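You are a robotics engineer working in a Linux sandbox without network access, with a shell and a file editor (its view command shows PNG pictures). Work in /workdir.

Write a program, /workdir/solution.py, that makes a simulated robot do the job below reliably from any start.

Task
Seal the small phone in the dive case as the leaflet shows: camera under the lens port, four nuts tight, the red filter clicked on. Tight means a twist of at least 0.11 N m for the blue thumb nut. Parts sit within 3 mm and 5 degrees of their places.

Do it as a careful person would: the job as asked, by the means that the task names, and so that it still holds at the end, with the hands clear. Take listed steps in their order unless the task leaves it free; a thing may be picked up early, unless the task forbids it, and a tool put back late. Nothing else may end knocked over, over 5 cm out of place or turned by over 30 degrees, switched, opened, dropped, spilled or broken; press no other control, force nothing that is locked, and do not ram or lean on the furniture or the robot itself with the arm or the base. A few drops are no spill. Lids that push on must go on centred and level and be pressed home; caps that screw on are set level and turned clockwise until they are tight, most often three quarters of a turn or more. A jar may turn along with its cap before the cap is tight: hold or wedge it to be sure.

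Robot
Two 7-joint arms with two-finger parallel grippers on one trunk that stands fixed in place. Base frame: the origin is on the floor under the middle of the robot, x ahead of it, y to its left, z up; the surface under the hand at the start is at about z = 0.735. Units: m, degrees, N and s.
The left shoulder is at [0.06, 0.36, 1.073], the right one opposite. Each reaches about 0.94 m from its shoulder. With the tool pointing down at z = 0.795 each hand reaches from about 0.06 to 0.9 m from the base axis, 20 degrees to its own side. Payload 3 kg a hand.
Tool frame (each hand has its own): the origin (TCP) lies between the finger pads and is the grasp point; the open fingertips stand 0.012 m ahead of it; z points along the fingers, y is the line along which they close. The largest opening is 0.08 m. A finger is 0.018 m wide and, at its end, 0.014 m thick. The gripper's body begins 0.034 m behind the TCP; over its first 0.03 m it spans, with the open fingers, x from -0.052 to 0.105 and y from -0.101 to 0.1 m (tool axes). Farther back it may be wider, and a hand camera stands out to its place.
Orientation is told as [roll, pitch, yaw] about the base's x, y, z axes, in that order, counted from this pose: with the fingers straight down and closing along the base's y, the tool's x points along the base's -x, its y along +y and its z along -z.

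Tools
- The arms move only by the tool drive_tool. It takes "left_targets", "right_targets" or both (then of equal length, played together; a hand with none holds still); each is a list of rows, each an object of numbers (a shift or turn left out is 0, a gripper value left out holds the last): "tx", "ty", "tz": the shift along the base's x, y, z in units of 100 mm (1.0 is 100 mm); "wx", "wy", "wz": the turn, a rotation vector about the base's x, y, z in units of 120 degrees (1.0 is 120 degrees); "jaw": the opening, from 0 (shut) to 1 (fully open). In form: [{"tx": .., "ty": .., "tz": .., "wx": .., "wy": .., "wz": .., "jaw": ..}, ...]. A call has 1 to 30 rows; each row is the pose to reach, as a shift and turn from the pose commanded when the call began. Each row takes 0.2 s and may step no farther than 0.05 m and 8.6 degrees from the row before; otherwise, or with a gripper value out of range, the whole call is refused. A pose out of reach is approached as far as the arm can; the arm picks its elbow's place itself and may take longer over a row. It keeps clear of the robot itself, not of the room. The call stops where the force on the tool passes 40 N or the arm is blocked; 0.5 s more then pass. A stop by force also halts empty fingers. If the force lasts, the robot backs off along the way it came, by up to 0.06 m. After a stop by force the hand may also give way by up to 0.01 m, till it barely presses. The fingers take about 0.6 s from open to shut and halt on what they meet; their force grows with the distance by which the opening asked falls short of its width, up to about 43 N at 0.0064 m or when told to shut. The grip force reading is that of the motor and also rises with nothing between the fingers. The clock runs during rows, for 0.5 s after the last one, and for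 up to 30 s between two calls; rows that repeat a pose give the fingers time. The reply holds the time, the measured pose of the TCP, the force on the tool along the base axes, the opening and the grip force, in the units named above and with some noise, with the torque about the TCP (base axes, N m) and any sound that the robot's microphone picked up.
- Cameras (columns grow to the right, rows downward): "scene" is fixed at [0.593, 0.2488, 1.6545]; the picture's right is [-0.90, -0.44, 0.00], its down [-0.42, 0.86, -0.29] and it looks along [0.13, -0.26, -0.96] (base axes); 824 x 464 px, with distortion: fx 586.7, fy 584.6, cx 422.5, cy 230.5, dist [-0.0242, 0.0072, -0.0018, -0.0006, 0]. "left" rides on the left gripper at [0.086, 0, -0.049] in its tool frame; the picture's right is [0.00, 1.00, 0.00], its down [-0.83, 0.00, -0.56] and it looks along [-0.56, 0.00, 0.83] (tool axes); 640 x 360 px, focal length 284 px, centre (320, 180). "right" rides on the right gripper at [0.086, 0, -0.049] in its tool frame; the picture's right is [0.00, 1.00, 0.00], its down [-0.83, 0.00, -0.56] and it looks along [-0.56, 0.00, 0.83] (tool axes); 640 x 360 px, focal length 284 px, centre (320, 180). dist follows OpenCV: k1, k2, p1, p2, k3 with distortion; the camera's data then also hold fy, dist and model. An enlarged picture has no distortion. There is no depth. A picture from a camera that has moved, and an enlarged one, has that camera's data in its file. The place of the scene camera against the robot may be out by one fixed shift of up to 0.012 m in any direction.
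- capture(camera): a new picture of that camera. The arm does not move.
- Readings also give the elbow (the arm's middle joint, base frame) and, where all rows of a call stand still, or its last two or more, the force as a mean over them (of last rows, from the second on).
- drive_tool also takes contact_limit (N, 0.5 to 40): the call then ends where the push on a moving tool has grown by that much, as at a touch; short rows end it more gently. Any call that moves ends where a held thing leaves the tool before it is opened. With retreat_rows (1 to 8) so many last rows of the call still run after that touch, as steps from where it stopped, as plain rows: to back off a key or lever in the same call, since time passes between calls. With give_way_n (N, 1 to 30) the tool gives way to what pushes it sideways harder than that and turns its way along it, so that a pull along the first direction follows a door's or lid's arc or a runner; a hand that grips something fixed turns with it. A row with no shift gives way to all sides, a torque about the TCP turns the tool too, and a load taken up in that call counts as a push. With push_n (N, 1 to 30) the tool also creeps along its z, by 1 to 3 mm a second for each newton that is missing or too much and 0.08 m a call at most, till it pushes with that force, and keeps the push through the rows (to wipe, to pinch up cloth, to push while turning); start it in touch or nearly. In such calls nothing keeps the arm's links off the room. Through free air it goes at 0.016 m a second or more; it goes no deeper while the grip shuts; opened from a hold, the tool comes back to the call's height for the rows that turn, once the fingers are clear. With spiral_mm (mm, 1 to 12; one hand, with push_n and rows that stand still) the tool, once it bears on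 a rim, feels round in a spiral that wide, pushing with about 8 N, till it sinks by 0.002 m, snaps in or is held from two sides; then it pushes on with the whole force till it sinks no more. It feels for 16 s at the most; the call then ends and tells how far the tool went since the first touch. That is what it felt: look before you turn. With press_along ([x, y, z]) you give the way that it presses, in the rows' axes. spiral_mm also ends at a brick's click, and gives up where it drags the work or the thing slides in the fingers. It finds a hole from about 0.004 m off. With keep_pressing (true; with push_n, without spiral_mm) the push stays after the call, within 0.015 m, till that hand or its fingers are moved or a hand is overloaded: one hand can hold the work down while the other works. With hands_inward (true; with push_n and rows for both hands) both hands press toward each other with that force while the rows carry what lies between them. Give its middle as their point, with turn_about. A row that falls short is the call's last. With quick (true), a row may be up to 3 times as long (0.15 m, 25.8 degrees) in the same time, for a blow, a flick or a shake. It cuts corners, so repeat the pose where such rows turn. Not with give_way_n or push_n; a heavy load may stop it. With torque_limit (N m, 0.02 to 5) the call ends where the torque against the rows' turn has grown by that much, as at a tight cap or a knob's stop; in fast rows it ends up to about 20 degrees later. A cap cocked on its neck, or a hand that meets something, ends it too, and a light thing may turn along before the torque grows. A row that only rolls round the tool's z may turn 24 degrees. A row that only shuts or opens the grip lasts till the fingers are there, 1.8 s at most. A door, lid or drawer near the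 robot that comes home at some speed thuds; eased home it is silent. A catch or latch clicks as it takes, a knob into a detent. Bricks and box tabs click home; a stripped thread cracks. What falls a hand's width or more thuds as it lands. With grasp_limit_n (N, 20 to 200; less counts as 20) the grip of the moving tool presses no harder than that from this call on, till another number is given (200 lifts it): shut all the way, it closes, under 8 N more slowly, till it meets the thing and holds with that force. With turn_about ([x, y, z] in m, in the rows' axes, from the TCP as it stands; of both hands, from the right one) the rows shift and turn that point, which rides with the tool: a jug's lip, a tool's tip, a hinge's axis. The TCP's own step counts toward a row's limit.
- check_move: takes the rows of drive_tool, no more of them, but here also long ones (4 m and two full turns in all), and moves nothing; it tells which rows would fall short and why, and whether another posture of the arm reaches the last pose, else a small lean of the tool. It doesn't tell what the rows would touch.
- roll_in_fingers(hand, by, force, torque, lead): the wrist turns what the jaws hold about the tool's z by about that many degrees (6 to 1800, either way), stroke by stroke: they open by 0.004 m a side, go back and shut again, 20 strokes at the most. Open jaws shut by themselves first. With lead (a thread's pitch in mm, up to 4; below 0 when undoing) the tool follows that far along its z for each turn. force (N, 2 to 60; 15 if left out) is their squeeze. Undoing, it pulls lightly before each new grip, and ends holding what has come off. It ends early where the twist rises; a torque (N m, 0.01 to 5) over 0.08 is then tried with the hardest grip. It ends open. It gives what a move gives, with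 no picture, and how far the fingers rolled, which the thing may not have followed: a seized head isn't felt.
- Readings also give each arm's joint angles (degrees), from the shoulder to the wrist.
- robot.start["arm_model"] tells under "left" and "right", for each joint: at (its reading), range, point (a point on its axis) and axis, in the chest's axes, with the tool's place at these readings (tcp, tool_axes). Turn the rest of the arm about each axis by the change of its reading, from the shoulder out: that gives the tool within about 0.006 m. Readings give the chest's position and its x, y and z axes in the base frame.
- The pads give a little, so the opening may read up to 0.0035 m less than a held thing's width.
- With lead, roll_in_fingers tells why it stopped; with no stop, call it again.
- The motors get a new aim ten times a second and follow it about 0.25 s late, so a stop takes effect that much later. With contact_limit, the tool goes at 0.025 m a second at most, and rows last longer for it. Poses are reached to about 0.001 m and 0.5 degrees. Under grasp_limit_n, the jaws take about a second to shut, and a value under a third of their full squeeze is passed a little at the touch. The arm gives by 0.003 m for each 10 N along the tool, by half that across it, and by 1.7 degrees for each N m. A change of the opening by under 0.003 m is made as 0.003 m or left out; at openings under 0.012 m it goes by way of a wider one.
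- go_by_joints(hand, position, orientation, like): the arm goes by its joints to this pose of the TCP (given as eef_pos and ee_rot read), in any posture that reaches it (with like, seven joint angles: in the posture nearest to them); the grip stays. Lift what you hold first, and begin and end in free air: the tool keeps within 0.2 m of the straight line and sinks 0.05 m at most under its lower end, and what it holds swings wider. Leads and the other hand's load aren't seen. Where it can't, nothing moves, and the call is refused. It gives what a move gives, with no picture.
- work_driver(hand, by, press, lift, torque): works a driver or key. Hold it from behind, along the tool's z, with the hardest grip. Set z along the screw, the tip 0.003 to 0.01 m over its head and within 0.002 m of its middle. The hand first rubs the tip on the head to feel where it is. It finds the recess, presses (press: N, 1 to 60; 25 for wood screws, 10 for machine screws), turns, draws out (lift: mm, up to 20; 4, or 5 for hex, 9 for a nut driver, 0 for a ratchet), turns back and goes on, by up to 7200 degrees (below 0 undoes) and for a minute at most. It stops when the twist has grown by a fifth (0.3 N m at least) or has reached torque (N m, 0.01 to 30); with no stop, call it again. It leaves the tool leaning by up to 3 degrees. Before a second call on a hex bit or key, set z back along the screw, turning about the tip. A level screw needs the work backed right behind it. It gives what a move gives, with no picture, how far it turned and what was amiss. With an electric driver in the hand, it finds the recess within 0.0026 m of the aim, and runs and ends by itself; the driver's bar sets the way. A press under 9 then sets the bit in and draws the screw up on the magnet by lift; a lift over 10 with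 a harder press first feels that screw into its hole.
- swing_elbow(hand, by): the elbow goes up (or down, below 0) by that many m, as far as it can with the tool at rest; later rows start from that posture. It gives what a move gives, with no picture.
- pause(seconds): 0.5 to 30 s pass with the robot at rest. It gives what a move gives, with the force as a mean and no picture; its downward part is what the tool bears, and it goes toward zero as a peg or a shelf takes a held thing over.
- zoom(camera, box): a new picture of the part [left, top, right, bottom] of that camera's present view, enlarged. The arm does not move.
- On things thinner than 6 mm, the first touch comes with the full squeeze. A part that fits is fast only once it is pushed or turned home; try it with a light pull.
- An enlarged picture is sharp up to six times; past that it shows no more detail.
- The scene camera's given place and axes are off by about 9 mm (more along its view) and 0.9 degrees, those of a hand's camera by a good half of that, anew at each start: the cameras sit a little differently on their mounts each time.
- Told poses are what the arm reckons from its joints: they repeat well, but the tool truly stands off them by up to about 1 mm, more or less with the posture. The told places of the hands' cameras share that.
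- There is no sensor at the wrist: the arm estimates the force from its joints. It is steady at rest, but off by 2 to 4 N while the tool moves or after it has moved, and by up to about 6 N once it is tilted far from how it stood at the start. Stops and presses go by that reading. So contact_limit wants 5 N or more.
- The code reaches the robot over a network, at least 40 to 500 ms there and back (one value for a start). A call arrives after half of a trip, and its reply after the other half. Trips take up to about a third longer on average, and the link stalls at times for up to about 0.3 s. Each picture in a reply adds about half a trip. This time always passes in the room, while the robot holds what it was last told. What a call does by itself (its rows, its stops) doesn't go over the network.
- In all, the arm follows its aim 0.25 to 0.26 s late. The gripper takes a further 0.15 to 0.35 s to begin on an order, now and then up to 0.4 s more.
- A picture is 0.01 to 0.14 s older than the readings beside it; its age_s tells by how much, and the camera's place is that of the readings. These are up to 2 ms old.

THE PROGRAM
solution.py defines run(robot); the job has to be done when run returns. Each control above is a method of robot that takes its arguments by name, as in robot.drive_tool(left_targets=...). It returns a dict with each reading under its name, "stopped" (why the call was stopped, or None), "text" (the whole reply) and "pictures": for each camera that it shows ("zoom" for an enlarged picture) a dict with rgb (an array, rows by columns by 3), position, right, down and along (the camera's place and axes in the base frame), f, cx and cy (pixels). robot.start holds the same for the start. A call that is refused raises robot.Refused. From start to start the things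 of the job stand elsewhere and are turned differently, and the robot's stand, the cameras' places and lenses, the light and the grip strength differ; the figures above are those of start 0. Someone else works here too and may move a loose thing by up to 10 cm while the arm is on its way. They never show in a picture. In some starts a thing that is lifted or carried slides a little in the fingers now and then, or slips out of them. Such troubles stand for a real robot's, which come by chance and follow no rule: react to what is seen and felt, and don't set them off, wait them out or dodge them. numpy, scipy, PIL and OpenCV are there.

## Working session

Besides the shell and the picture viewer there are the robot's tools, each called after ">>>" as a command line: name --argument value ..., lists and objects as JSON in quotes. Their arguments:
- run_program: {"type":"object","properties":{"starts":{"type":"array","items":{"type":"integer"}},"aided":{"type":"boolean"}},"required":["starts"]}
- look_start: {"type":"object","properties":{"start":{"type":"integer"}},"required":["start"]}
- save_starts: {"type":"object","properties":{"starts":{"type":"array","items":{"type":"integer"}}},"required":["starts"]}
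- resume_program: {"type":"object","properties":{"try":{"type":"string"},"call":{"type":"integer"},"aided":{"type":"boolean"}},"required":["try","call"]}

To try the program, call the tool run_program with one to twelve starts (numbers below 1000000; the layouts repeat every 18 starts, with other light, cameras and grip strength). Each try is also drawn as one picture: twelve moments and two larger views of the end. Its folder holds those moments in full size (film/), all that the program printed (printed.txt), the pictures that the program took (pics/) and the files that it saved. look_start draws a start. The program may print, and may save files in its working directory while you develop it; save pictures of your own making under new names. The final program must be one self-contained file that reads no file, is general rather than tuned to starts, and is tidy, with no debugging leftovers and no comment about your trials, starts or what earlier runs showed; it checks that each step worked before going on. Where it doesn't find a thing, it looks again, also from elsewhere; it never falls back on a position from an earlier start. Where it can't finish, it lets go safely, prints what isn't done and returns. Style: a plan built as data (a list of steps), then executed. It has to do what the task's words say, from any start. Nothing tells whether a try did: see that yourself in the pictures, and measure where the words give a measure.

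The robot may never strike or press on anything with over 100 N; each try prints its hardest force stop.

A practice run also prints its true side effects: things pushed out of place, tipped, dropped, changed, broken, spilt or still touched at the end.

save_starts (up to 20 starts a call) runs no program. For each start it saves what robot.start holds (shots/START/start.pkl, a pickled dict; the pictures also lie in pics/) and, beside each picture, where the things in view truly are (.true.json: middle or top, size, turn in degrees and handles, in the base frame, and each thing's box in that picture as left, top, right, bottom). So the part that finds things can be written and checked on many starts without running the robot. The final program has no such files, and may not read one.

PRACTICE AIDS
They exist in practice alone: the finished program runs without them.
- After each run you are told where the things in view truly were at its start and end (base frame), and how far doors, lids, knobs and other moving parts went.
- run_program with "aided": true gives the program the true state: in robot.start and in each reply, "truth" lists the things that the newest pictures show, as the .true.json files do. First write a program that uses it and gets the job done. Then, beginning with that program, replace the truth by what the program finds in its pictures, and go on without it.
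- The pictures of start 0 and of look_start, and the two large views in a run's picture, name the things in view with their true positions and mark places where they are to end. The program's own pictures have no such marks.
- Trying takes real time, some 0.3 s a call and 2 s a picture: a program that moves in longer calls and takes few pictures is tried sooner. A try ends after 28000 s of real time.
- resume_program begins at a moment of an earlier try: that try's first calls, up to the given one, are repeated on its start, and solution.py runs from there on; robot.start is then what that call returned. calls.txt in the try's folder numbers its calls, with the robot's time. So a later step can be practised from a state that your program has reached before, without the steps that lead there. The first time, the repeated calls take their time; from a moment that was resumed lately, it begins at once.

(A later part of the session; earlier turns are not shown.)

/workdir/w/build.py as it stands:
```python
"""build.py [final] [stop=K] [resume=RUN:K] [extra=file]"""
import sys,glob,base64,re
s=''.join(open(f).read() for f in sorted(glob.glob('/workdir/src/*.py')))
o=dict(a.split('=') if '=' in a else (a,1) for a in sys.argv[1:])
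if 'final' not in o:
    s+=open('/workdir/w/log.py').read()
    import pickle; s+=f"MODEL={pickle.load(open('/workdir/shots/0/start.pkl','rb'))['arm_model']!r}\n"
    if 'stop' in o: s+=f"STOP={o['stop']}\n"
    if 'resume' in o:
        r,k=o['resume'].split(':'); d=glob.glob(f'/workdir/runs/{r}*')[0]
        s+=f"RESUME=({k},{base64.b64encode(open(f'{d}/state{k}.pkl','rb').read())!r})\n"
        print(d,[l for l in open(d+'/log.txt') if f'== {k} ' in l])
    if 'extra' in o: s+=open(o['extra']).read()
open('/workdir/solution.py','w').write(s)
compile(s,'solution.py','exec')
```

```bash
cd /workdir && cat src/f_job.py
```

```text
# --------------------------------------------------------------------------------------- job

ATTEMPTS = 8
PROOF_TORQUE = 0.14
LOOKOUTS = [((0.55, 0.28, 1.08), 0), ((0.60, 0.05, 1.05), -5), ((0.42, 0.10, 1.08), 20), ((0.42, 0.20, 1.20), 8)]
# The housing is best worked on crosswise before the robot, so that each hand has one end of it.
WORKPLACE = level([0.46, 0, 0], -90)
# A view is the wrist's twist, the hand's pitch, the camera's distance as a share of the usual one,
# and how many millimetres aside it looks.
TWO_VIEWS = [(-45, -10, 1.05, 0), (45, 0, 1.0, 0)]
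SIX_VIEWS = [(90, 10, 1.0, -45), (45, -20, 0.85, -40), (0, 15, 0.8, 60), (0, -15, 1.1, 60),
             (-45, 20, 0.9, -45), (-90, 0, 1.0, -30)]
SIGHT = turn([0, -29 * DEG, 0]) @ UP
PITCHES = np.arange(-180, 180, 7.5)
ANYWHERE = spread((20, 20, 20), (15, 15, 15))
LEVEL = spread((4, 4, 1), (0.15, 0.15, 2))
AS_IT_LAY = spread((3, 3, 0.03), (0.05, 0.05, 2))
IN_THE_FINGERS = spread((1.5, 0.5, 1.5), (0.3, 3, 0.5))
MOUNT = spread((5, 5, 5), (0.6, 0.6, 0.6))
Grasp = namedtuple("Grasp", "cost arm pose way width opening final")
Option = namedtuple("Option", "cost pose")


class Job:
    """The steps of the job and the skills that they are made of."""

    def __init__(self, robot):
        link = Link(robot)
        self.arms = [Arm(link, "left"), Arm(link, "right")]
        self.bench = Bench()
        self.attempt, self.random, self.case_brought = 0, np.random.default_rng(0), False

    def vary(self, scale):
        """A change to make a repeated attempt differ from the first."""
        return self.random.uniform(-1, 1, np.shape(scale)) * scale * min(self.attempt, 1)

    # Moving

    def nearer_arm(self, thing):
        return min(self.arms, key=lambda arm: dist(arm.shoulder, thing.pose[:3, 3]))

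    def cross(self, arm, goal, gap=None):
        """Rises clear of the things on the table, passes over them and comes down at a pose. A glide
        sags and swings, so the way is divided into as many legs as it takes to keep clear."""
        clearance = (7 if arm.load else 15) * MM

        def raised(T, spare=10 * MM):
            return shifted(T, UP * self.bench.rise(arm.extent(T), clearance + spare))

        if dist(raised(arm.aim), arm.aim) > MM:
            arm.move(raised(arm.aim))
        if gap is not None and abs(gap - arm.gap) > MM:
            arm.jaws(gap)
        end = raised(goal)
        for legs in range(1, 8):
            postures = arm.stops(end, legs, lambda T: raised(T, legs * 5 * MM))
            path = arm.sweep(postures)
            strays = path[:, :3, 3] - np.linspace(arm.aim[:3, 3], end[:3, 3], len(path))
            if (strays[:, 2].min() > -0.04 and abs(strays).max() < 0.14
                    and not self.bench.rise(stack(*map(arm.extent, path)), clearance)):
                break
        for T, angles in zip([*map(arm.forward, postures[1:-1]), end], postures[1:]):
            arm.glide(T, angles)
        if dist(end, goal) > 0:
            arm.move(goal)

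    def make_way(self, arm):
        for other in self.arms:
            if other is not arm and dist(other.aim, other.home) > 0.03:
                self.cross(other, other.home)

    def travel(self, arm, goal, gap=None):
        self.make_way(arm)
        self.cross(arm, goal, gap)

    # Looking

    def survey(self):
        shots = []
        for arm, ((x, y, z), pitch) in product(self.arms, LOOKOUTS):
            where = np.array([x, y * arm.sign, z]) + self.vary([0.05, 0.05, 0.04])
            self.travel(arm, tool(where, self.vary(20)) @ pitched(pitch), 15 * MM)
            shots.append(arm.look())
        self.bench.note(shots)

    def viewpoint(self, arm, thing, twist, pitch, share, aside):
        """A tool pose from which the camera sees a thing, leaning toward the shoulder as far as it must."""
        target = thing.body.mean(0)
        distance = share * (0.14 + 0.36 * np.ptp(thing.kind.body[:, 0]))
        yaw = arm.easy_yaw(thing.pose) + twist * arm.sign + self.vary(20)
        axis = unit(np.cross(UP, arm.shoulder - target))
        options = []
        for lean, back in product(range(0, 61, 6), (1, 1.25, 1.6, 2)):
            T = tool(target, yaw, axis * lean * DEG) @ pitched(pitch + self.vary(4))
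            T = T @ pose([0, aside * MM, 0] - CAMERA[:3, 3] - back * distance * SIGHT)
            options.append(Option(2 * arm.strain(T) + lean / 20 + 4 * (back - 1), T))
        for option in islice(cheapest(options, lambda o: self.bench.rise(arm.extent(o.pose)) / (5 * MM)), 6):
            if arm.can_reach(option.pose):
                return option.pose
        return None

    def look(self, arm, thing, margin):
        """A picture of a thing, in which what may stand before it is masked."""
        shot = arm.look(thing.body, margin)
        for other in self.bench.things:
            on_top = thing is self.bench.case and other.seated is not None and other.kind is not PHONE
            if on_top or other is arm.load and other is not thing:
                for shape in other.kind.opaque:
                    shot.hide(place(other.pose, shape))
        return shot

    def pictures(self, arm, views, *things):
        """For each thing its pictures from several views, which are aimed at the first."""
        self.make_way(arm)
        shots = []
        for view in views:
            goal = self.viewpoint(arm, things[0], *view)
            if goal is not None:
                self.cross(arm, goal)
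                shots.append([self.look(arm, thing, 20 * MM) for thing in things])
        if len(shots) < 2:
            raise Setback(f"the {arm.side} camera cannot get to see the {things[0].kind.name}")
        return list(zip(*shots))

    def accept(self, thing, fit):
        if fit.quality < 0.38:
            self.bench.misses.append(thing.pose)
            raise Setback(f"the {thing.kind.name} is not seen where it should be")
        thing.pose = fit.pose

    def locate(self, thing, arm):
        """Finds a thing exactly. A round one looks alike from both sides, and keeps its top where it was."""
        top = thing.pose[:3, 2]
        shots, = self.pictures(arm, TWO_VIEWS, thing)
        self.accept(thing, find_part(shots, thing.kind, thing.pose, ANYWHERE))
        thing.pose = levelled(thing.pose, 8 if thing.kind.round else 2)
        if thing.kind.round and thing.pose[:3, 2] @ top < 0:
            thing.pose = thing.pose @ pitched(180)

    def glance(self, thing, arm, spreads):
        """Corrects a thing's pose by a picture from where the hand stands."""
        shot = self.look(arm, thing, 8 * MM)
        self.accept(thing, fit_edges([shot], thing.kind.edges, thing.pose, spreads, 5 * MM))

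    def measure(self, thing, arm):
        """A part's pose in the housing's frame."""
        case = self.bench.case
        if thing.seated is not None:
            thing.pose = case.pose @ thing.seated
        close, wide = self.pictures(arm, TWO_VIEWS, thing, case)
        self.accept(case, fit_edges(wide, CASE_RIM, case.pose, LEVEL, 8 * MM))
        self.accept(thing, find_part(close, thing.kind, thing.pose, ANYWHERE))
        case.pose = levelled(case.pose, 2)
        return inverse(case.pose) @ thing.pose

    def feel_height(self, arm):
        """The height at which the empty housing stands, felt on its floor with the closed fingertips."""
        case, above = self.bench.case, 20 * MM
        start = tool(case.pose[:3, 3] + UP * (FLOOR * MM + TIP + above), arm.easy_yaw(case.pose))
        self.travel(arm, start, 0)
        error = arm.feel(-UP * (above + 10 * MM), 7) - 10 * MM
        arm.move(start)
        if abs(error) > 8 * MM:
            raise Setback("the housing's floor is not felt where it should be")
        return case.pose[2, 3] + error

    def calibrate(self, by_touch):
        """Finds how each camera sits on its mount, and the table's height, from views round the housing."""
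        case = self.bench.case
        for arm in sorted(self.arms, key=lambda arm: -arm.sign * case.pose[1, 3]):
            shots, = self.pictures(arm, SIX_VIEWS, case)
            fit = find_part(shots, case.kind, case.pose, np.r_[ANYWHERE, MOUNT])
            self.accept(case, fit)
            if by_touch:
                case.pose[2, 3] = self.feel_height(arm)
                fit = fit_edges(shots, case.kind.edges, case.pose, np.r_[AS_IT_LAY, MOUNT], 8 * MM)
                self.accept(case, fit)
            case.pose, arm.mount = levelled(case.pose, 2), fit.mount
            surface = self.bench.support(case.pose[None, :3, 3])
            if surface and tilt_of(case.pose) < 0.1:
                self.bench.table += 0.6 * (case.pose[2, 3] - surface)

    # Handling

    def grasps(self, thing, seat):
        """The ways to grasp a thing. Those that cannot take it straight to its seat cost more."""
        kind = thing.kind
        for arm, grip, pitch in product(self.arms, kind.grips, PITCHES):
            T = thing.pose @ grip.frame @ pitched(pitch)
            if T[2, 2] > -0.3:
                continue
            onward = 0.0 if seat is None else arm.strain(self.seat_pose(seat) @ grip.frame)
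            if kind.round:
                onward = arm.strain(tool(self.seat_pose(seat)[:3, 3], arm.easy_yaw(self.seat_pose(seat))))
            final = grip.final and pitch == 0 and onward < np.inf
            cost = (grip.cost + 0.5 * (arm is not self.nearer_arm(thing)) + tilt_of(T) / 60 + self.vary(0.7)
                    + (onward if final else 5 + abs(pitch) / 90 + abs(pitch - np.clip(pitch, -22.5, 45)) / 15))
            down = UP if final else unit(T[2, :3] * [-1, 0, -1])
            for rank, bite in enumerate(kind.bites):
                G = T @ pose(-down * (TIP * down[2] + 9 * MM * abs(down[0]) - bite * MM))
                strain = arm.strain(G)
                for play, risk in ((12, 0.0), (7, 1.0), (3.5, 2.5)):
                    yield Grasp(cost + strain + 0.9 * rank + risk, arm, G, G[:3, :3] @ down,
                                grip.width, grip.width + play * MM, final)

    def pick_up(self, thing, seat=None):
        """Finds a thing exactly, grasps it and lifts it; gives the grasp."""
        self.locate(thing, self.nearer_arm(thing))
        if any(apart(thing.pose, other.pose) < 9 * MM and other.kind is thing.kind
               for other in self.bench.assembled.values()):
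            self.bench.misses.append(thing.pose)
            raise Setback(f"that {thing.kind.name} is already in place")
        options = cheapest(list(self.grasps(thing, seat)), lambda g: self.bench.hazard(g.pose, g.opening))
        for grasp in islice(options, 40):
            arm, above = grasp.arm, shifted(grasp.pose, -grasp.way * 35 * MM)
            self.make_way(arm)
            if arm.can_reach(above) and arm.can_reach(grasp.pose):
                break
        else:
            raise Setback(f"no hand can grasp the {thing.kind.name}")
        held = inverse(grasp.pose) @ thing.pose
        self.cross(arm, above, grasp.opening)
        self.glance(thing, arm, AS_IT_LAY if thing.kind.round else LEVEL)
        goal = (shifted(grasp.pose, thing.pose[:3, 3] - place(grasp.pose, held[:3, 3])) if thing.kind.round
                else thing.pose @ inverse(held))
        arm.settle(shifted(goal, -grasp.way * 16 * MM))
        if arm.feel(grasp.way * 16 * MM, 8) > 2 * MM:
            raise Setback(f"the fingers met something on the way to the {thing.kind.name}")
        held[:3, 3] += place(inverse(arm.tcp), goal[:3, 3]) * [1, 0, 1]
        arm.jaws(0)
        if arm.gap < 5 * MM or grasp.final and not -4.5 * MM < arm.gap - grasp.width < 2 * MM:
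            arm.jaws(grasp.opening)
            raise Setback(f"the fingers did not close squarely on the {thing.kind.name}")
        arm.load, arm.held = thing, pose(held[:3, 3], TOOL_DOWN) if grasp.final and thing.kind.round else held
        arm.move(shifted(arm.aim, -grasp.way * 20 * MM), step=6 * MM)
        return grasp

    def places(self, arm):
        """The tool poses at which the load would stand on a surface, as upright as the hand allows."""
        thing, bench = arm.load, self.bench
        lowest = {pitch: arm.extent(tool() @ pitched(pitch))[:, 2] for pitch in PITCHES}
        pitch = min((pitch for pitch, z in lowest.items() if z[:len(HAND)].min() > z[len(HAND):].min() + 3 * MM),
                    key=lambda pitch: angle((tool() @ pitched(pitch) @ arm.held)[:3, 2], UP) + abs(pitch) / 20)
        for spot, yaw in product(bench.spots(), range(0, 360, 30)):
            T = tool(spot, yaw) @ pitched(pitch)
            T = shifted(T, (spot - place(T, arm.held[:3, 3])) * [1, 1, 0])
            surface = bench.support(place(T @ arm.held, thing.kind.body * (2 if thing.kind.round else 1)))
            if surface:
                T[2, 3] = surface - lowest[pitch].min()
                yield Option(arm.strain(T) + self.awkwardness(thing, T @ arm.held) + self.vary(0.3), T)

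    def awkwardness(self, thing, T):
        """The cost of a thing's place. Phone and lid can be taken best if they lie lengthwise."""
        if thing is self.bench.case:
            return apart(T, WORKPLACE) / 0.1 + abs(wrap(yaw_of(T) - yaw_of(WORKPLACE))) / 15
        return dist(T[:2, 3], (0.56, 0)) / 0.1 + (0 if thing.kind.round else 4 * abs(T[1, 0]))

    def put_down(self, arm):
        thing = arm.load
        opening = min(arm.gap + 12 * MM, WIDEST)

        def crowding(option):
            room = self.bench.room(thing, option.pose @ arm.held)
            return np.inf if room < 10 * MM else (3 * np.exp(-room / (15 * MM))
                                                  + self.bench.hazard(shifted(option.pose, UP * 2 * MM), opening, thing))

        self.make_way(arm)
        goal = next((option.pose for option in islice(cheapest(list(self.places(arm)), crowding), 40)
                     if arm.can_reach(option.pose)), None)
        if goal is None:
            raise Setback(f"there is no place to put the {thing.kind.name} down")
        self.cross(arm, shifted(goal, UP * 20 * MM))
        arm.feel(-UP * 24 * MM, 7)
        self.release(arm, opening)
        thing.pose = goal @ arm.held

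    def release(self, arm, opening):
        arm.load = None
        arm.jaws(opening)
        arm.move(shifted(arm.aim, UP * 25 * MM), step=6 * MM)

    def let_go(self):
        """Puts down what the hands hold and draws them back."""
        for arm in sorted(self.arms, key=lambda arm: arm.load is not None):
            try:
                if arm.load:
                    self.put_down(arm)
            except Setback:
                if arm.load:
                    arm.feel(-UP * (arm.extent(arm.aim)[:, 2].min() - self.bench.table + 4 * MM), 7)
                    self.release(arm, min(arm.gap + 6 * MM, WIDEST))
            self.cross(arm, arm.home)

    def recover(self):
        self.let_go()
        self.survey()
        if self.case_brought:
            self.bring_case()

    # Assembling

    def bring_case(self):
        """Finds the housing and, while it is empty, sees to it that it stands level at the workplace."""
        case = self.bench.case
        self.locate(case, self.nearer_arm(case))
        if not self.bench.assembled and (tilt_of(case.pose) > 0.1 or self.awkwardness(case, case.pose) > 1.5):
            self.put_down(self.pick_up(case).arm)
            self.locate(case, self.nearer_arm(case))
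        self.case_brought = True

    def seat_pose(self, seat):
        """Where a part belongs. The filter belongs on the lid's port, wherever the lid sits."""
        offset = self.bench.assembled["lid"].seated[:3, 3] * [1, 1, 0] if seat is FILTER_SEAT else 0
        return self.bench.case.pose @ pose(np.array(seat.place) * MM + offset)

    def fetch(self, thing, seat):
        """Gets a part into a final grip, laying it down better first if need be; gives the arm."""
        for _ in range(6):
            grasp = self.pick_up(thing, seat)
            if grasp.final:
                return grasp.arm
            self.put_down(grasp.arm)
        raise Setback(f"the {seat.kind.name} does not come to lie where it can be taken well")

    def set_in(self, thing, seat):
        """Carries a part to its seat and lowers it in; gives the arm that did so."""
        bench, arm = self.bench, self.fetch(thing, seat)

        def goal(yaw, height=0.0):
            return self.seat_pose(seat) @ level(UP * height * MM, yaw) @ inverse(arm.held)

        yaw = min(range(0, 360, 15) if seat.kind.round else [0],
                  key=lambda yaw: arm.strain(goal(yaw)) + bench.hazard(goal(yaw), seat.opening * MM, thing)
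                  + dist(place(goal(yaw), CAMERA[:3, 3]), bench.case.pose[:3, 3]) / -0.1)
        self.travel(arm, goal(yaw, seat.hover))
        self.glance(thing, arm, IN_THE_FINGERS)
        arm.held = inverse(arm.tcp) @ thing.pose
        self.glance(bench.case, arm, LEVEL)
        if tilt_of(goal(yaw)) > 8:
            raise Setback(f"the {thing.kind.name} has turned in the fingers")
        arm.settle(goal(yaw, seat.depth + 4))
        arm.feel(-UP * (seat.depth + 6) * MM, 7)
        for search in ({}, {"spiral_mm": 3}):
            if (arm.tcp - goal(yaw))[2, 3] > 2 * MM:
                arm.press(8, **search)
        if (arm.tcp - goal(yaw))[2, 3] > 0.7 * seat.depth * MM:
            raise Setback(f"the {thing.kind.name} does not go in")
        self.release(arm, seat.opening * MM)
        thing.pose = self.seat_pose(seat)
        return arm

    def insert(self, seat):
        """Sees to it that a part sits in its seat. One that comes to lie there upside down is turned over."""
        bench = self.bench
        thing = bench.choose(seat.kind, self.seat_pose(seat))
        arm = self.nearer_arm(thing)
        for _ in range(4):
            if apart(thing.pose, self.seat_pose(seat)) < 35 * MM:
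                seated = self.measure(thing, arm)
                x, y, z = seated[:3, 3] / MM - [*seat.place[:2], seat.inverted]
                if np.hypot(x, y) < 6 and abs(z) < 2 and tilt_of(seated) < 15:
                    thing.pose = level(thing.pose[:3, 3]) @ pitched(180)
                elif self.sits(seated, seat):
                    bench.loose.remove(thing)
                    thing.seated, bench.assembled[seat.name] = seated, thing
                    bench.case.kind = CLOSED_CASE if "lid" in bench.assembled else FILLED_CASE
                    return
            arm = self.set_in(thing, seat)
        raise Setback(f"the {thing.kind.name} does not sit in its place")

    def sits(self, seated, seat):
        x, y, z = seated[:3, 3] / MM - seat.place
        return (np.hypot(x, y) < 2.5 and z < 1.5
                and (tilt_of(seated) < 20 if seat.kind.round else tilt_of(seated) < 2 and abs(yaw_of(seated)) < 3))

    def nut_grip(self, seat, yaw):
        """The tool pose at which the fingers straddle a nut on its stud."""
        x, y, _ = np.array(seat.place) * MM
        z = max(self.bench.assembled[seat.name].seated[2, 3], NUT_DOWN * MM) + TIP - 2.5 * MM
        return tool(place(self.bench.case.pose, [x, y, z]), yaw)

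    def aim_at_nut(self, arm, seat, yaw):
        """Goes above a nut on its stud; gives the exact pose to grip it."""
        self.travel(arm, shifted(self.nut_grip(seat, yaw), UP * seat.hover * MM), seat.opening * MM)
        self.glance(self.bench.case, arm, LEVEL)
        return self.nut_grip(seat, yaw)

    def straddle(self, arm, goal):
        arm.settle(shifted(goal, UP * 14 * MM))
        if arm.feel(-UP * 14 * MM, 8) > 2 * MM:
            raise Setback("the fingers met something on the way to a nut")

    def screw_down(self, seat):
        """Spins a nut down its stud, with a grip too light to turn the housing along."""
        nut = self.bench.assembled[seat.name]
        arm = self.nearer_arm(nut)
        for _ in range(7):
            self.straddle(arm, self.aim_at_nut(arm, seat, arm.easy_yaw(nut.pose) + 70))
            rolled, met = arm.roll(760, 10, 0.08, THREAD)
            nut.seated = shifted(nut.seated, -UP * rolled / 360 * THREAD * MM)
            if met or nut.seated[2, 3] < NUT_DOWN * MM:
                nut.seated = self.measure(nut, arm)
                if met and nut.seated[2, 3] < (NUT_DOWN + 0.8) * MM:
                    return
        raise Setback("the nut does not go down")

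    def tighten(self, *seats):
        """Tightens two opposite nuts, one with each hand. Meanwhile the other hand leans out of the
        way and cages the other nut between its fingers, so that the housing cannot turn along."""
        seats = sorted(seats, key=lambda seat: -self.seat_pose(seat)[1, 3])
        yaws = bearing((self.seat_pose(seats[0]) - self.seat_pose(seats[1]))[:, 3]) + self.vary([15, 15]) + [180, 0]
        goals = [self.aim_at_nut(*entry) for entry in zip(self.arms, seats, yaws)]
        cages = [shifted(backed(backed(goal, -TIP) @ pitched(-26), TIP), UP * 3 * MM) for goal in goals]
        for arm, cage in zip(self.arms[::-1], cages[::-1]):
            self.cross(arm, shifted(cage, UP * 25 * MM))
            self.straddle(arm, cage)
        for arm, other, goal, cage in zip(self.arms, self.arms[::-1], goals, cages):
            other.jaws(21 * MM)
            arm.move(goal, step=4 * MM, gap=28 * MM)
            self.twist(arm, goal)
            arm.move(goal, cage, step=4 * MM, gap=28 * MM)
        for arm in self.arms:
            arm.jaws(28 * MM)
        self.let_go()

    def twist(self, arm, goal):
        """Turns a nut until it has stood the proof torque three times running. Between the proofs
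        it gets a firm stroke, with a grip that slips before the thread can come to harm."""
        start, proofs = goal @ level(yaw=-22), 0
        for _ in range(14):
            arm.settle(start)
            proofs = proofs + 1 if arm.roll(45, 60, PROOF_TORQUE, THREAD)[1] else 0
            if proofs == 3:
                return
            arm.settle(start)
            arm.jaws(0, grasp_limit_n=26)
            arm.move(arm.aim @ level(yaw=45))
            arm.jaws(26 * MM)
        raise Setback("the nut does not get tight")

    def click(self, seat):
        """Presses on the filter with the closed fingertips until it clicks."""
        thing = self.bench.assembled[seat.name]
        arm = self.nearer_arm(thing)
        top = thing.seated[:3, 3] + UP * (thing.kind.body[:, 2].max() + TIP)
        self.travel(arm, tool(place(self.bench.case.pose, top + UP * seat.hover * MM), arm.easy_yaw(thing.pose)), 0)
        self.glance(self.bench.case, arm, LEVEL)
        arm.settle(tool(place(self.bench.case.pose, top + UP * 6 * MM), arm.easy_yaw(thing.pose)))
        arm.feel(-UP * 10 * MM, 7)
        clicked = any(arm.press(force) for force in (15, 20, 25, 30))
        arm.move(shifted(arm.aim, UP * 25 * MM), step=6 * MM)
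        thing.seated = self.measure(thing, arm)
        if not self.sits(thing.seated, seat) or not clicked and thing.seated[2, 3] > (FILTER_DOWN + 0.6) * MM:
            raise Setback("the filter does not click on")


Step = namedtuple("Step", "task action arguments")
PLAN = [
    Step("find the housing", Job.survey, ()),
    Step("calibrate the cameras", Job.calibrate, [False]),
    Step("find the parts", Job.survey, ()),
    Step("bring the housing within reach of both hands", Job.bring_case, ()),
    Step("calibrate the cameras at the place of work", Job.calibrate, [True]),
    Step("lay the phone in, camera at the port's end", Job.insert, [PHONE_SEAT]),
    Step("put the lid on, port over the camera", Job.insert, [LID_SEAT]),
    *[step for seat in NUT_SEATS for step in (Step(f"set {seat.name} on its stud", Job.insert, [seat]),
                                              Step(f"screw {seat.name} down", Job.screw_down, [seat]))],
    Step("tighten nuts 1 and 2", Job.tighten, NUT_SEATS[:2]),
    Step("tighten nuts 3 and 4", Job.tighten, NUT_SEATS[2:]),
    Step("set the filter on the port", Job.insert, [FILTER_SEAT]),
    Step("click the filter on", Job.click, [FILTER_SEAT]),
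    Step("draw the hands back", Job.let_go, ()),
]


def carry_out(job, step):
    """Does a step, looking over the table anew after each setback; tells whether it worked."""
    for job.attempt in range(ATTEMPTS):
        try:
            if job.attempt:
                job.recover()
            step.action(job, *step.arguments)
            return True
        except Setback as setback:
            print(f"Setback at '{step.task}': {setback}")
    return False


def run(robot):
    job = Job(robot)
    for k, step in enumerate(PLAN):
        if not carry_out(job, step):
            try:
                job.let_go()
            except Setback as setback:
                print(f"The hands are not clear: {setback}")
            print("Not done: " + "; ".join(step.task for step in PLAN[k:]))
            return
    print("Done: the phone is sealed in, four nuts are tight and the filter is clicked on.")
```

```bash
cd /workdir && python w/build.py && cat w/log.py
```

```text
# ---- dev logging
import pickle, time, functools, base64, traceback
np.set_printoptions(suppress=True, linewidth=200)
_L={}
def show(T): return f'{(T[:3,3]*1e3).round(1)} yaw {yaw_of(T):.1f} tilt {tilt_of(T):.1f}'
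import builtins
def P(*a):
    with open('log.txt','a') as f: builtins.print(f"[{_L['link'].readings.get('time_s',0):7.1f} c{_L['n']} p{_L['pic']}]",*a,file=f)
def print(*a): P(*a); builtins.print(*(str(x)[:150] for x in a),flush=True)
def hook(cls,name):
    def deco(f):
        old=getattr(cls,name)
        setattr(cls,name,lambda *a,**k:f(old,*a,**k)); return f
    return deco
@hook(Link,'call')
def _(old,self,control,**k):
    _L['link']=self; _L['n']+=1
    r=old(self,control,**k)
    if r.get('pictures'): _L['pic']+=len(r['pictures'])
    if 'truth' in r: _L['truth']=r['truth']
    if control=='check_move':
        if 'fall short' in r['text'] and (VERBOSE or 'another posture' not in r['text']): P('   check:',r['text'][:260])
    else:
        ex=[l[:130] for l in r['text'].split('\n') if l.startswith(('stopped','heard','fingers rolled','strokes','since','spiral','felt')) and 'as much as was asked' not in l or 'out of reach' in l or 'spiral_mm' in k and not l.startswith(('left_','right_','time_s','chest'))]
        if ex and control!='swing_elbow': P('  ',control,ex)
    return r
@hook(Arm,'feel')
def _(old,self,shift,force):
    s=old(self,shift,force); P(f'   feel {self.side} {np.linalg.norm(shift)*1e3:.1f} short {s*1e3:.1f} F',self.reading('ft_force'),'gap',self.gap); return s
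@hook(Arm,'press')
def _(old,self,force,**k):
    a=self.tcp; s=old(self,force,**k); P(f'   press {force} {k} moved',((self.tcp-a)[:3,3]*1e3).round(1),s); return s
@hook(Job,'accept')
def _(old,self,thing,fit):
    P(f'  fit {thing.kind.name} q {fit.quality:.2f}',show(fit.pose),'| d',((fit.pose-thing.pose)[:3,3]*1e3).round(1), (np.r_[fit.mount[:3]*1e3,fit.mount[3:]/DEG].round(2) if _L.get('cal') and fit.mount is not None else ''))
    return old(self,thing,fit)
@hook(Job,'measure')
def _(old,self,thing,arm):
    s=old(self,thing,arm); P('  measured',thing.kind.name,show(s)); return s
@hook(Job,'pick_up')
def _(old,self,thing,seat=None):
    g=old(self,thing,seat); a=g.arm
    P(f'  grasp {thing.kind.name} {a.side} cost {g.cost:.1f} final {g.final} lean {tilt_of(g.pose):.0f} yaw {a.yaw(g.pose):.0f} stretch {a.stretch(g.pose):.3f} open {g.opening*1e3:.0f} gap {a.gap*1e3:.1f} grip',a.reading('grip_force'),'held',(a.held[:3,3]*1e3).round(1),f'{tilt_of(a.held):.0f}'); return g
@hook(Job,'put_down')
def _(old,self,arm):
    t=arm.load; old(self,arm); P('  put',t.kind.name,show(t.pose),f'lean {tilt_of(arm.aim):.0f}')
@hook(Bench,'note')
def _(old,self,shots):
    try: old(self,shots)
    finally:
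        if self.case: P('  board',show(self.board),'|','; '.join(f'{t.kind.name} {(t.pose[:2,3]*1e3).round()}' for t in self.things))
@hook(Arm,'glide')
def _(old,self,goal,want):
    t=self.link.readings['time_s']; r=time.time(); q0=self.reading('joint angles'); _L['legs']=_L.get('legs',0)+1
    try: old(self,goal,want)
    finally:
        q=self.reading('joint angles'); e=dist(self.tcp[:3,3],goal[:3,3])*1e3; dt=self.link.readings['time_s']-t
        low=stack(*map(self.extent,self.sweep([q0,q])))[:,2].min()*1e3
        if VERBOSE or abs(q-want).max()>14 or low<783 or e>2.5 or dt>10 or time.time()-r>15: P('   glide',self.side,show(goal),q,(want-q).round(),f'low {low:.0f} err {e:.1f} t {dt:.1f} real {time.time()-r:.1f}')
@hook(Job,'cross')
def _(old,self,arm,goal,gap=None):
    _L['legs']=0; q0=arm.reading('joint angles'); old(self,arm,goal,gap)
    if _L['legs']>3: P('   legs',_L['legs'],arm.side,q0,arm.reading('joint angles'))
@hook(Job,'feel_height')
def _(old,self,arm):
    z=old(self,arm); P(f'  felt {arm.side} {z*1e3:.1f}'); return z
import zlib
_FITS=[]
@hook(Shot,'__init__')
def _(old,self,picture,arm):
    old(self,picture,arm); self.n=_L['pic']
def _rec(f):
    def g(shots,*a):
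        _L['depth']=_L.get('depth',0)+1
        try: r=f(shots,*a)
        finally: _L['depth']-=1
        if not _L['depth']:
            b=[x.name if isinstance(x,Kind) else [tuple(e) for e in x] if isinstance(x,list) else x for x in a]
            pickle.dump((f.__name__,_L['n'],[(s.n,s.mount,zlib.compress(s.blind.tobytes())) for s in shots],b,tuple(r)),open('fits.pkl','ab'))
        return r
    return g
fit_edges=_rec(fit_edges); find_part=_rec(find_part)
_fb=find_board
def find_board(shots,z):
    f=_fb(shots,z); P(f'  board q {f.quality:.2f}'); return f
def _state(job):
    b=job.bench; t=lambda t:(t.kind.name,t.pose,t.seated)
    return dict(mount=[a.mount for a in job.arms],table=b.table,board=b.board,case=t(b.case) if b.case else None,loose=[t(x) for x in b.loose],assembled={k:t(x) for k,x in b.assembled.items()},brought=job.case_brought,shoulder=[a.shoulder for a in job.arms])
def _restore(job,s):
    K={k.name:k for k in (CASE,PHONE,LID,NUT,FILTER)}; b=job.bench
    def t(e):
        x=Thing(K[e[0]],e[1]); x.seated=e[2]; return x
    for a,m in zip(job.arms,s['mount']): a.mount=m
    b.table,b.board,b.case,b.loose,b.assembled,job.case_brought=s['table'],s['board'],t(s['case']),[t(e) for e in s['loose']],{k:t(e) for k,e in s['assembled'].items()},s['brought']
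    if b.assembled: b.case.kind=CLOSED_CASE if 'lid' in b.assembled else FILLED_CASE
_co=carry_out
def carry_out(job,step):
    k=[s.task for s in PLAN].index(step.task); _L.setdefault('link',job.arms[0].link)
    if RESUME:
        if k<RESUME[0]: return True
        if k==RESUME[0]: _restore(job,pickle.loads(base64.b64decode(RESUME[1])))
    if k>=STOP: return True
    _L['cal']='calibrate' in step.task
    P(f'== {k} {step.task}  (real {time.time()-_L["t0"]:.0f} s, table {job.bench.table*1e3:.1f})')
    pickle.dump(_state(job),open(f'state{k}.pkl','wb'))
    return _co(job,step)
_run=run
def run(robot):
    _L.update(n=0,pic=0,t0=time.time())
    robot.start.setdefault("arm_model",MODEL)
    _run(robot); P(f'end real {time.time()-_L["t0"]:.0f} s')
VERBOSE=False; RESUME=None; STOP=99
```

>>> run_program --starts '[19,22,24,26,28,29,31,32,34,36,38,39]'

```text
start 19: the program ran to its end; ended at 1733 s after 772 calls; force stops 0; side effects: none; picture: runs/035_start19/film.png
truly, at the start (base frame, m): dive housing middle [0.749, -0.045, 0.756], turned -89.0 degrees; small teal phone middle [0.764, 0.064, 0.745], turned -75.0 degrees; clear housing lid middle [0.755, -0.267, 0.75], turned -167.0 degrees; blue thumb nut middle [0.691, 0.165, 0.746], turned -104.0 degrees; blue thumb nut middle [0.803, 0.214, 0.746], turned -12.0 degrees; blue thumb nut middle [0.61, 0.018, 0.746], turned 9.0 degrees; blue thumb nut middle [0.888, 0.057, 0.743], turned 82.0 degrees; red lens filter middle [0.642, 0.218, 0.746], turned -156.0 degrees; dive case board middle [0.741, -0.046, 0.738], turned -89.0 degrees
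truly, at the end (base frame, m): dive housing middle [0.465, 0.015, 0.75], turned 177.0 degrees; small teal phone middle [0.465, 0.007, 0.743], turned 177.0 degrees; clear housing lid middle [0.465, 0.007, 0.76], turned 177.0 degrees; blue thumb nut middle [0.431, 0.082, 0.761], turned -161.0 degrees; blue thumb nut middle [0.507, 0.078, 0.761], turned -126.0 degrees; blue thumb nut middle [0.498, -0.068, 0.761], turned 143.0 degrees; blue thumb nut middle [0.423, -0.064, 0.761], turned -108.0 degrees; red lens filter middle [0.462, -0.037, 0.764], turned -152.0 degrees
Setback at 'set nut 1 on its stud': the nut has turned in the fingers
Done: the phone is sealed in, four nuts are tight and the filter is clicked on.

start 22: the program ran to its end; ended at 1866 s after 728 calls; force stops 0; side effects: none; picture: runs/035_start22/film.png
truly, at the start (base frame, m): dive housing middle [0.629, -0.085, 0.756], turned 100.0 degrees; small teal phone middle [0.696, 0.067, 0.745], turned -91.0 degrees; clear housing lid middle [0.638, -0.3, 0.75], turned -91.0 degrees; blue thumb nut middle [0.556, 0.183, 0.746], turned 50.0 degrees; blue thumb nut middle [0.644, 0.012, 0.746], turned 34.0 degrees; blue thumb nut middle [0.693, 0.166, 0.746], turned 15.0 degrees; blue thumb nut middle [0.803, 0.124, 0.746], turned 158.0 degrees; red lens filter middle [0.55, 0.06, 0.747], turned 28.0 degrees; dive case board middle [0.679, -0.063, 0.738], turned -91.0 degrees
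truly, at the end (base frame, m): dive housing middle [0.424, 0.003, 0.75], turned 173.0 degrees; small teal phone middle [0.424, -0.004, 0.743], turned 172.0 degrees; clear housing lid middle [0.424, -0.004, 0.76], turned 173.0 degrees; blue thumb nut middle [0.395, 0.073, 0.761], turned 89.0 degrees; blue thumb nut middle [0.452, -0.081, 0.761], turned -24.0 degrees; blue thumb nut middle [0.471, 0.063, 0.761], turned -112.0 degrees; blue thumb nut middle [0.376, -0.072, 0.761], turned 110.0 degrees; red lens filter middle [0.418, -0.047, 0.764], turned 74.0 degrees
Setback at 'lay the phone in, camera at the port's end': the left arm stopped: stopped (left hand): the held thing left the tool; the commanded pose i
Done: the phone is sealed in, four nuts are tight and the filter is clicked on.

start 24: the program ran to its end; ended at 1706 s after 699 calls; force stops 0; side effects: none; picture: runs/035_start24/film.png
truly, at the start (base frame, m): dive housing middle [0.556, -0.005, 0.756], turned 110.0 degrees; small teal phone middle [0.634, 0.119, 0.745], turned -89.0 degrees; clear housing lid middle [0.615, -0.204, 0.75], turned -21.0 degrees; blue thumb nut middle [0.736, 0.239, 0.746], turned -90.0 degrees; blue thumb nut middle [0.528, 0.158, 0.746], turned -94.0 degrees; blue thumb nut middle [0.575, 0.182, 0.746], turned -145.0 degrees; blue thumb nut middle [0.784, 0.077, 0.74], turned -25.0 degrees; red lens filter middle [0.626, 0.257, 0.746], turned 126.0 degrees; dive case board middle [0.622, -0.012, 0.738], turned -89.0 degrees
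truly, at the end (base frame, m): dive housing middle [0.406, 0.02, 0.75], turned 176.0 degrees; small teal phone middle [0.405, 0.013, 0.743], turned 177.0 degrees; clear housing lid middle [0.406, 0.013, 0.76], turned 176.0 degrees; blue thumb nut middle [0.448, 0.083, 0.761], turned 146.0 degrees; blue thumb nut middle [0.438, -0.063, 0.761], turned -140.0 degrees; blue thumb nut middle [0.372, 0.088, 0.761], turned -117.0 degrees; blue thumb nut middle [0.362, -0.057, 0.761], turned -73.0 degrees; red lens filter middle [0.402, -0.031, 0.764], turned 122.0 degrees
Done: the phone is sealed in, four nuts are tight and the filter is clicked on.

start 26: the program ran to its end; ended at 1847 s after 817 calls; force stops 0; side effects: none; picture: runs/035_start26/film.png
truly, at the start (base frame, m): dive housing middle [0.715, -0.022, 0.756], turned -84.0 degrees; small teal phone middle [0.682, 0.187, 0.745], turned 10.0 degrees; clear housing lid middle [0.663, -0.228, 0.75], turned -166.0 degrees; blue thumb nut middle [0.555, -0.038, 0.746], turned 35.0 degrees; blue thumb nut middle [0.707, 0.075, 0.746], turned 161.0 degrees; blue thumb nut middle [0.573, 0.22, 0.74], turned -124.0 degrees; blue thumb nut middle [0.793, 0.158, 0.74], turned 127.0 degrees; red lens filter middle [0.621, 0.081, 0.747], turned -31.0 degrees; dive case board middle [0.668, -0.067, 0.738], turned -84.0 degrees
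truly, at the end (base frame, m): dive housing middle [0.448, 0.0, 0.75], turned 174.0 degrees; small teal phone middle [0.447, -0.008, 0.743], turned 174.0 degrees; clear housing lid middle [0.448, -0.007, 0.76], turned 174.0 degrees; blue thumb nut middle [0.477, -0.084, 0.761], turned 99.0 degrees; blue thumb nut middle [0.492, 0.062, 0.761], turned 7.0 degrees; blue thumb nut middle [0.417, 0.069, 0.761], turned -132.0 degrees; blue thumb nut middle [0.402, -0.076, 0.761], turned 73.0 degrees; red lens filter middle [0.443, -0.051, 0.764], turned 11.0 degrees
Setback at 'lay the phone in, camera at the port's end': the left arm stopped: stopped in row 5 (left hand): the held thing left the tool; the command
Setback at 'put the lid on, port over the camera': the lid slipped out of the fingers
Done: the phone is sealed in, four nuts are tight and the filter is clicked on.

start 28: the program ran to its end; ended at 812 s after 630 calls; force stops 0; side effects: none; picture: runs/035_start28/film.png
truly, at the start (base frame, m): dive housing middle [0.669, 0.018, 0.756], turned -108.0 degrees; small teal phone middle [0.604, 0.168, 0.745], turned 105.0 degrees; clear housing lid middle [0.608, -0.169, 0.75], turned -139.0 degrees; blue thumb nut middle [0.536, -0.011, 0.746], turned 121.0 degrees; blue thumb nut middle [0.744, 0.233, 0.746], turned -35.0 degrees; blue thumb nut middle [0.675, 0.237, 0.746], turned -32.0 degrees; blue thumb nut middle [0.783, 0.183, 0.743], turned 119.0 degrees; red lens filter middle [0.496, 0.176, 0.745], turned -81.0 degrees; dive case board middle [0.64, 0.005, 0.738], turned -90.0 degrees
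truly, at the end (base frame, m): dive housing middle [0.431, 0.011, 0.75], turned -180.0 degrees; small teal phone middle [0.431, 0.003, 0.743], turned -180.0 degrees; clear housing lid middle [0.671, -0.025, 0.75], turned 90.0 degrees; blue thumb nut middle [0.536, -0.011, 0.746], turned 121.0 degrees; blue thumb nut middle [0.744, 0.233, 0.746], turned -35.0 degrees; blue thumb nut middle [0.675, 0.237, 0.746], turned -32.0 degrees; blue thumb nut middle [0.783, 0.183, 0.743], turned 119.0 degrees; red lens filter middle [0.496, 0.176, 0.745], turned -81.0 degrees
Setback at 'put the lid on, port over the camera': the housing is not seen where it should be
Setback at 'put the lid on, port over the camera': the housing is not seen where it should be
Setback at 'put the lid on, port over the camera': the housing is not seen where it should be
Setback at 'put the lid on, port over the camera': the housing is not seen where it should be
Setback at 'put the lid on, port over the camera': the housing is not seen where it should be
Setback at 'put the lid on, port over the camera': the housing is not seen where it should be
Setback at 'put the lid on, port over the camera': the housing is not seen where it should be
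Setback at 'put the lid on, port over the camera': the housing is not seen where it should be
Not done: put the lid on, port over the camera; set nut 1 on its stud; screw nut 1 down; set nut 2 on its stud; screw nut 2 down; set nut 3 on its stu

start 29: the program ran to its end; ended at 1656 s after 754 calls; force stops 0; side effects: none; picture: runs/035_start29/film.png
truly, at the start (base frame, m): dive housing middle [0.634, -0.093, 0.756], turned -91.0 degrees; small teal phone middle [0.625, 0.008, 0.745], turned 99.0 degrees; clear housing lid middle [0.661, -0.266, 0.75], turned 58.0 degrees; blue thumb nut middle [0.521, 0.123, 0.746], turned -114.0 degrees; blue thumb nut middle [0.57, 0.167, 0.746], turned 124.0 degrees; blue thumb nut middle [0.745, 0.145, 0.746], turned 106.0 degrees; blue thumb nut middle [0.743, -0.016, 0.746], turned -52.0 degrees; red lens filter middle [0.502, 0.057, 0.747], turned 114.0 degrees; dive case board middle [0.626, -0.093, 0.738], turned -91.0 degrees
truly, at the end (base frame, m): dive housing middle [0.39, -0.06, 0.75], turned 174.0 degrees; small teal phone middle [0.389, -0.067, 0.743], turned 174.0 degrees; clear housing lid middle [0.389, -0.067, 0.76], turned 174.0 degrees; blue thumb nut middle [0.419, -0.144, 0.761], turned 174.0 degrees; blue thumb nut middle [0.359, 0.009, 0.761], turned 106.0 degrees; blue thumb nut middle [0.343, -0.136, 0.761], turned 84.0 degrees; blue thumb nut middle [0.434, 0.001, 0.761], turned -55.0 degrees; red lens filter middle [0.384, -0.111, 0.764], turned 119.0 degrees; dive case board middle [0.626, -0.093, 0.738], turned -91.0 degrees; short pink lead middle [0.519, 0.688, 0.737]; narrow pink plug middle [0.602, 0.669, 0.739], turned -90.0 degrees
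Setback at 'bring the housing within reach of both hands': the housing slipped out of the fingers
Setback at 'set nut 3 on its stud': the nut slipped out of the fingers
Done: the phone is sealed in, four nuts are tight and the filter is clicked on.

start 31: the program ran to its end; ended at 1603 s after 683 calls; force stops 0; side effects: none; picture: runs/035_start31/film.png
truly, at the start (base frame, m): dive housing middle [0.635, -0.137, 0.756], turned -108.0 degrees; small teal phone middle [0.703, 0.029, 0.745], turned -104.0 degrees; clear housing lid middle [0.665, -0.364, 0.75], turned 1.0 degrees; blue thumb nut middle [0.607, 0.144, 0.746], turned -74.0 degrees; blue thumb nut middle [0.55, 0.11, 0.746], turned -93.0 degrees; blue thumb nut middle [0.566, 0.055, 0.746], turned 44.0 degrees; blue thumb nut middle [0.796, 0.049, 0.746], turned 108.0 degrees; red lens filter middle [0.592, -0.024, 0.747], turned -141.0 degrees; dive case board middle [0.681, -0.113, 0.738], turned -90.0 degrees
truly, at the end (base frame, m): dive housing middle [0.446, 0.005, 0.75], turned 172.0 degrees; small teal phone middle [0.444, -0.002, 0.743], turned 172.0 degrees; clear housing lid middle [0.445, -0.003, 0.76], turned 171.0 degrees; blue thumb nut middle [0.493, 0.065, 0.761], turned -122.0 degrees; blue thumb nut middle [0.418, 0.076, 0.761], turned -54.0 degrees; blue thumb nut middle [0.472, -0.08, 0.761], turned -128.0 degrees; blue thumb nut middle [0.396, -0.069, 0.761], turned -14.0 degrees; red lens filter middle [0.438, -0.046, 0.764], turned 132.0 degrees; dive case board middle [0.681, -0.113, 0.738], turned -90.0 degrees; short pink lead middle [0.568, 0.689, 0.737]
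Done: the phone is sealed in, four nuts are tight and the filter is clicked on.

start 32: the program ran to its end; ended at 1698 s after 681 calls; force stops 0; side effects: none; picture: runs/035_start32/film.png
truly, at the start (base frame, m): dive housing middle [0.51, 0.02, 0.756], turned -151.0 degrees; small teal phone middle [0.688, 0.132, 0.745], turned -93.0 degrees; clear housing lid middle [0.665, -0.263, 0.75], turned -147.0 degrees; blue thumb nut middle [0.656, -0.021, 0.746], turned -53.0 degrees; blue thumb nut middle [0.665, 0.227, 0.746], turned -171.0 degrees; blue thumb nut middle [0.701, 0.213, 0.746], turned -116.0 degrees; blue thumb nut middle [0.77, 0.21, 0.745], turned -48.0 degrees; red lens filter middle [0.617, 0.248, 0.747], turned 63.0 degrees; dive case board middle [0.637, -0.014, 0.738], turned -88.0 degrees
truly, at the end (base frame, m): dive housing middle [0.419, -0.021, 0.75], turned 175.0 degrees; small teal phone middle [0.418, -0.029, 0.743], turned 175.0 degrees; clear housing lid middle [0.419, -0.029, 0.76], turned 175.0 degrees; blue thumb nut middle [0.45, -0.105, 0.761], turned -115.0 degrees; blue thumb nut middle [0.387, 0.047, 0.761], turned 112.0 degrees; blue thumb nut middle [0.463, 0.041, 0.761], turned 94.0 degrees; blue thumb nut middle [0.374, -0.098, 0.761], turned -167.0 degrees; red lens filter middle [0.415, -0.072, 0.764], turned 55.0 degrees
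Done: the phone is sealed in, four nuts are tight and the filter is clicked on.

start 34: the program ran to its end; ended at 1563 s after 687 calls; force stops 0; side effects: none; picture: runs/035_start34/film.png
truly, at the start (base frame, m): dive housing middle [0.695, -0.076, 0.756], turned 119.0 degrees; small teal phone middle [0.79, 0.116, 0.745], turned -165.0 degrees; clear housing lid middle [0.792, -0.244, 0.75], turned -91.0 degrees; blue thumb nut middle [0.648, 0.148, 0.746], turned 148.0 degrees; blue thumb nut middle [0.596, 0.224, 0.74], turned 53.0 degrees; blue thumb nut middle [0.651, 0.101, 0.746], turned 161.0 degrees; blue thumb nut middle [0.885, 0.129, 0.746], turned 76.0 degrees; red lens filter middle [0.658, 0.058, 0.747], turned -91.0 degrees; dive case board middle [0.75, -0.074, 0.738], turned -91.0 degrees
truly, at the end (base frame, m): dive housing middle [0.46, 0.006, 0.75], turned 176.0 degrees; small teal phone middle [0.46, -0.001, 0.743], turned 176.0 degrees; clear housing lid middle [0.46, -0.001, 0.76], turned 175.0 degrees; blue thumb nut middle [0.503, 0.069, 0.761], turned 96.0 degrees; blue thumb nut middle [0.427, 0.075, 0.761], turned 15.0 degrees; blue thumb nut middle [0.492, -0.077, 0.761], turned 64.0 degrees; blue thumb nut middle [0.416, -0.071, 0.761], turned -77.0 degrees; red lens filter middle [0.457, -0.045, 0.764], turned -43.0 degrees
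Done: the phone is sealed in, four nuts are tight and the filter is clicked on.

start 36: the program ran to its end; ended at 1807 s after 832 calls; force stops 0; side effects: none; picture: runs/035_start36/film.png
truly, at the start (base frame, m): dive housing middle [0.741, 0.0, 0.756], turned -93.0 degrees; small teal phone middle [0.696, 0.119, 0.745], turned 85.0 degrees; clear housing lid middle [0.71, -0.15, 0.75], turned -92.0 degrees; blue thumb nut middle [0.664, 0.269, 0.745], turned 28.0 degrees; blue thumb nut middle [0.691, 0.229, 0.746], turned 174.0 degrees; blue thumb nut middle [0.611, 0.237, 0.746], turned -15.0 degrees; blue thumb nut middle [0.862, 0.109, 0.746], turned 175.0 degrees; red lens filter middle [0.617, -0.009, 0.747], turned -2.0 degrees; dive case board middle [0.734, 0.0, 0.738], turned -93.0 degrees
truly, at the end (base frame, m): dive housing middle [0.454, -0.003, 0.75], turned 173.0 degrees; small teal phone middle [0.452, -0.011, 0.743], turned 173.0 degrees; clear housing lid middle [0.453, -0.011, 0.76], turned 173.0 degrees; blue thumb nut middle [0.5, 0.057, 0.761], turned -19.0 degrees; blue thumb nut middle [0.424, 0.067, 0.761], turned 140.0 degrees; blue thumb nut middle [0.481, -0.088, 0.761], turned 132.0 degrees; blue thumb nut middle [0.406, -0.078, 0.761], turned 6.0 degrees; red lens filter middle [0.448, -0.055, 0.764], turned -63.0 degrees
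Setback at 'calibrate the cameras': the housing is not seen where it should be
Setback at 'calibrate the cameras': the housing is not seen where it should be
Done: the phone is sealed in, four nuts are tight and the filter is clicked on.

start 38: the program ran to its end; ended at 2215 s after 904 calls; force stops 0; side effects: none; picture: runs/035_start38/film.png
truly, at the start (base frame, m): dive housing middle [0.638, 0.124, 0.756], turned -93.0 degrees; small teal phone middle [0.679, 0.31, 0.745], turned 148.0 degrees; clear housing lid middle [0.574, -0.11, 0.75], turned 43.0 degrees; blue thumb nut middle [0.587, 0.203, 0.746], turned -178.0 degrees; blue thumb nut middle [0.584, 0.322, 0.746], turned 0.0 degrees; blue thumb nut middle [0.496, 0.307, 0.743], turned -63.0 degrees; blue thumb nut middle [0.772, 0.265, 0.746], turned 95.0 degrees; red lens filter middle [0.499, 0.237, 0.747], turned 172.0 degrees; dive case board middle [0.631, 0.125, 0.738], turned -93.0 degrees
truly, at the end (base frame, m): dive housing middle [0.388, -0.011, 0.75], turned 174.0 degrees; small teal phone middle [0.388, -0.019, 0.743], turned 174.0 degrees; clear housing lid middle [0.387, -0.019, 0.76], turned 174.0 degrees; blue thumb nut middle [0.418, -0.095, 0.761], turned 12.0 degrees; blue thumb nut middle [0.432, 0.05, 0.761], turned -42.0 degrees; blue thumb nut middle [0.357, 0.057, 0.761], turned -159.0 degrees; blue thumb nut middle [0.343, -0.088, 0.761], turned 45.0 degrees; red lens filter middle [0.383, -0.063, 0.764], turned 86.0 degrees; dive case board middle [0.631, 0.125, 0.738], turned -93.0 degrees
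Setback at 'lay the phone in, camera at the port's end': the phone is not seen where it should be
Setback at 'lay the phone in, camera at the port's end': the left arm stopped: stopped in row 5 (left hand): the held thing left the tool; the command
Setback at 'tighten nuts 3 and 4': the right arm stopped: out of reach
Setback at 'tighten nuts 3 and 4': the right arm stopped: out of reach
Setback at 'tighten nuts 3 and 4': the right arm stopped: out of reach
Done: the phone is sealed in, four nuts are tight and the filter is clicked on.

start 39: the program ran to its end; ended at 1547 s after 671 calls; force stops 0; side effects: none; picture: runs/035_start39/film.png
truly, at the start (base frame, m): dive housing middle [0.648, -0.095, 0.756], turned -90.0 degrees; small teal phone middle [0.606, 0.024, 0.745], turned -64.0 degrees; clear housing lid middle [0.685, -0.292, 0.75], turned 144.0 degrees; blue thumb nut middle [0.579, 0.148, 0.746], turned 17.0 degrees; blue thumb nut middle [0.571, 0.104, 0.746], turned -84.0 degrees; blue thumb nut middle [0.635, 0.16, 0.746], turned 147.0 degrees; blue thumb nut middle [0.774, 0.015, 0.746], turned 173.0 degrees; red lens filter middle [0.737, 0.14, 0.747], turned 40.0 degrees; dive case board middle [0.64, -0.095, 0.738], turned -90.0 degrees
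truly, at the end (base frame, m): dive housing middle [0.417, 0.001, 0.75], turned 173.0 degrees; small teal phone middle [0.416, -0.007, 0.743], turned 174.0 degrees; clear housing lid middle [0.415, -0.007, 0.76], turned 173.0 degrees; blue thumb nut middle [0.387, 0.07, 0.761], turned -70.0 degrees; blue thumb nut middle [0.445, -0.084, 0.761], turned -173.0 degrees; blue thumb nut middle [0.462, 0.061, 0.761], turned 6.0 degrees; blue thumb nut middle [0.37, -0.075, 0.761], turned -70.0 degrees; red lens filter middle [0.41, -0.051, 0.764], turned -17.0 degrees; short pink lead middle [0.518, 0.689, 0.737]; dive case board middle [0.64, -0.095, 0.738], turned -90.0 degrees; narrow pink plug middle [0.602, 0.669, 0.739], turned -90.0 degrees
Done: the phone is sealed in, four nuts are tight and the filter is clicked on.
```

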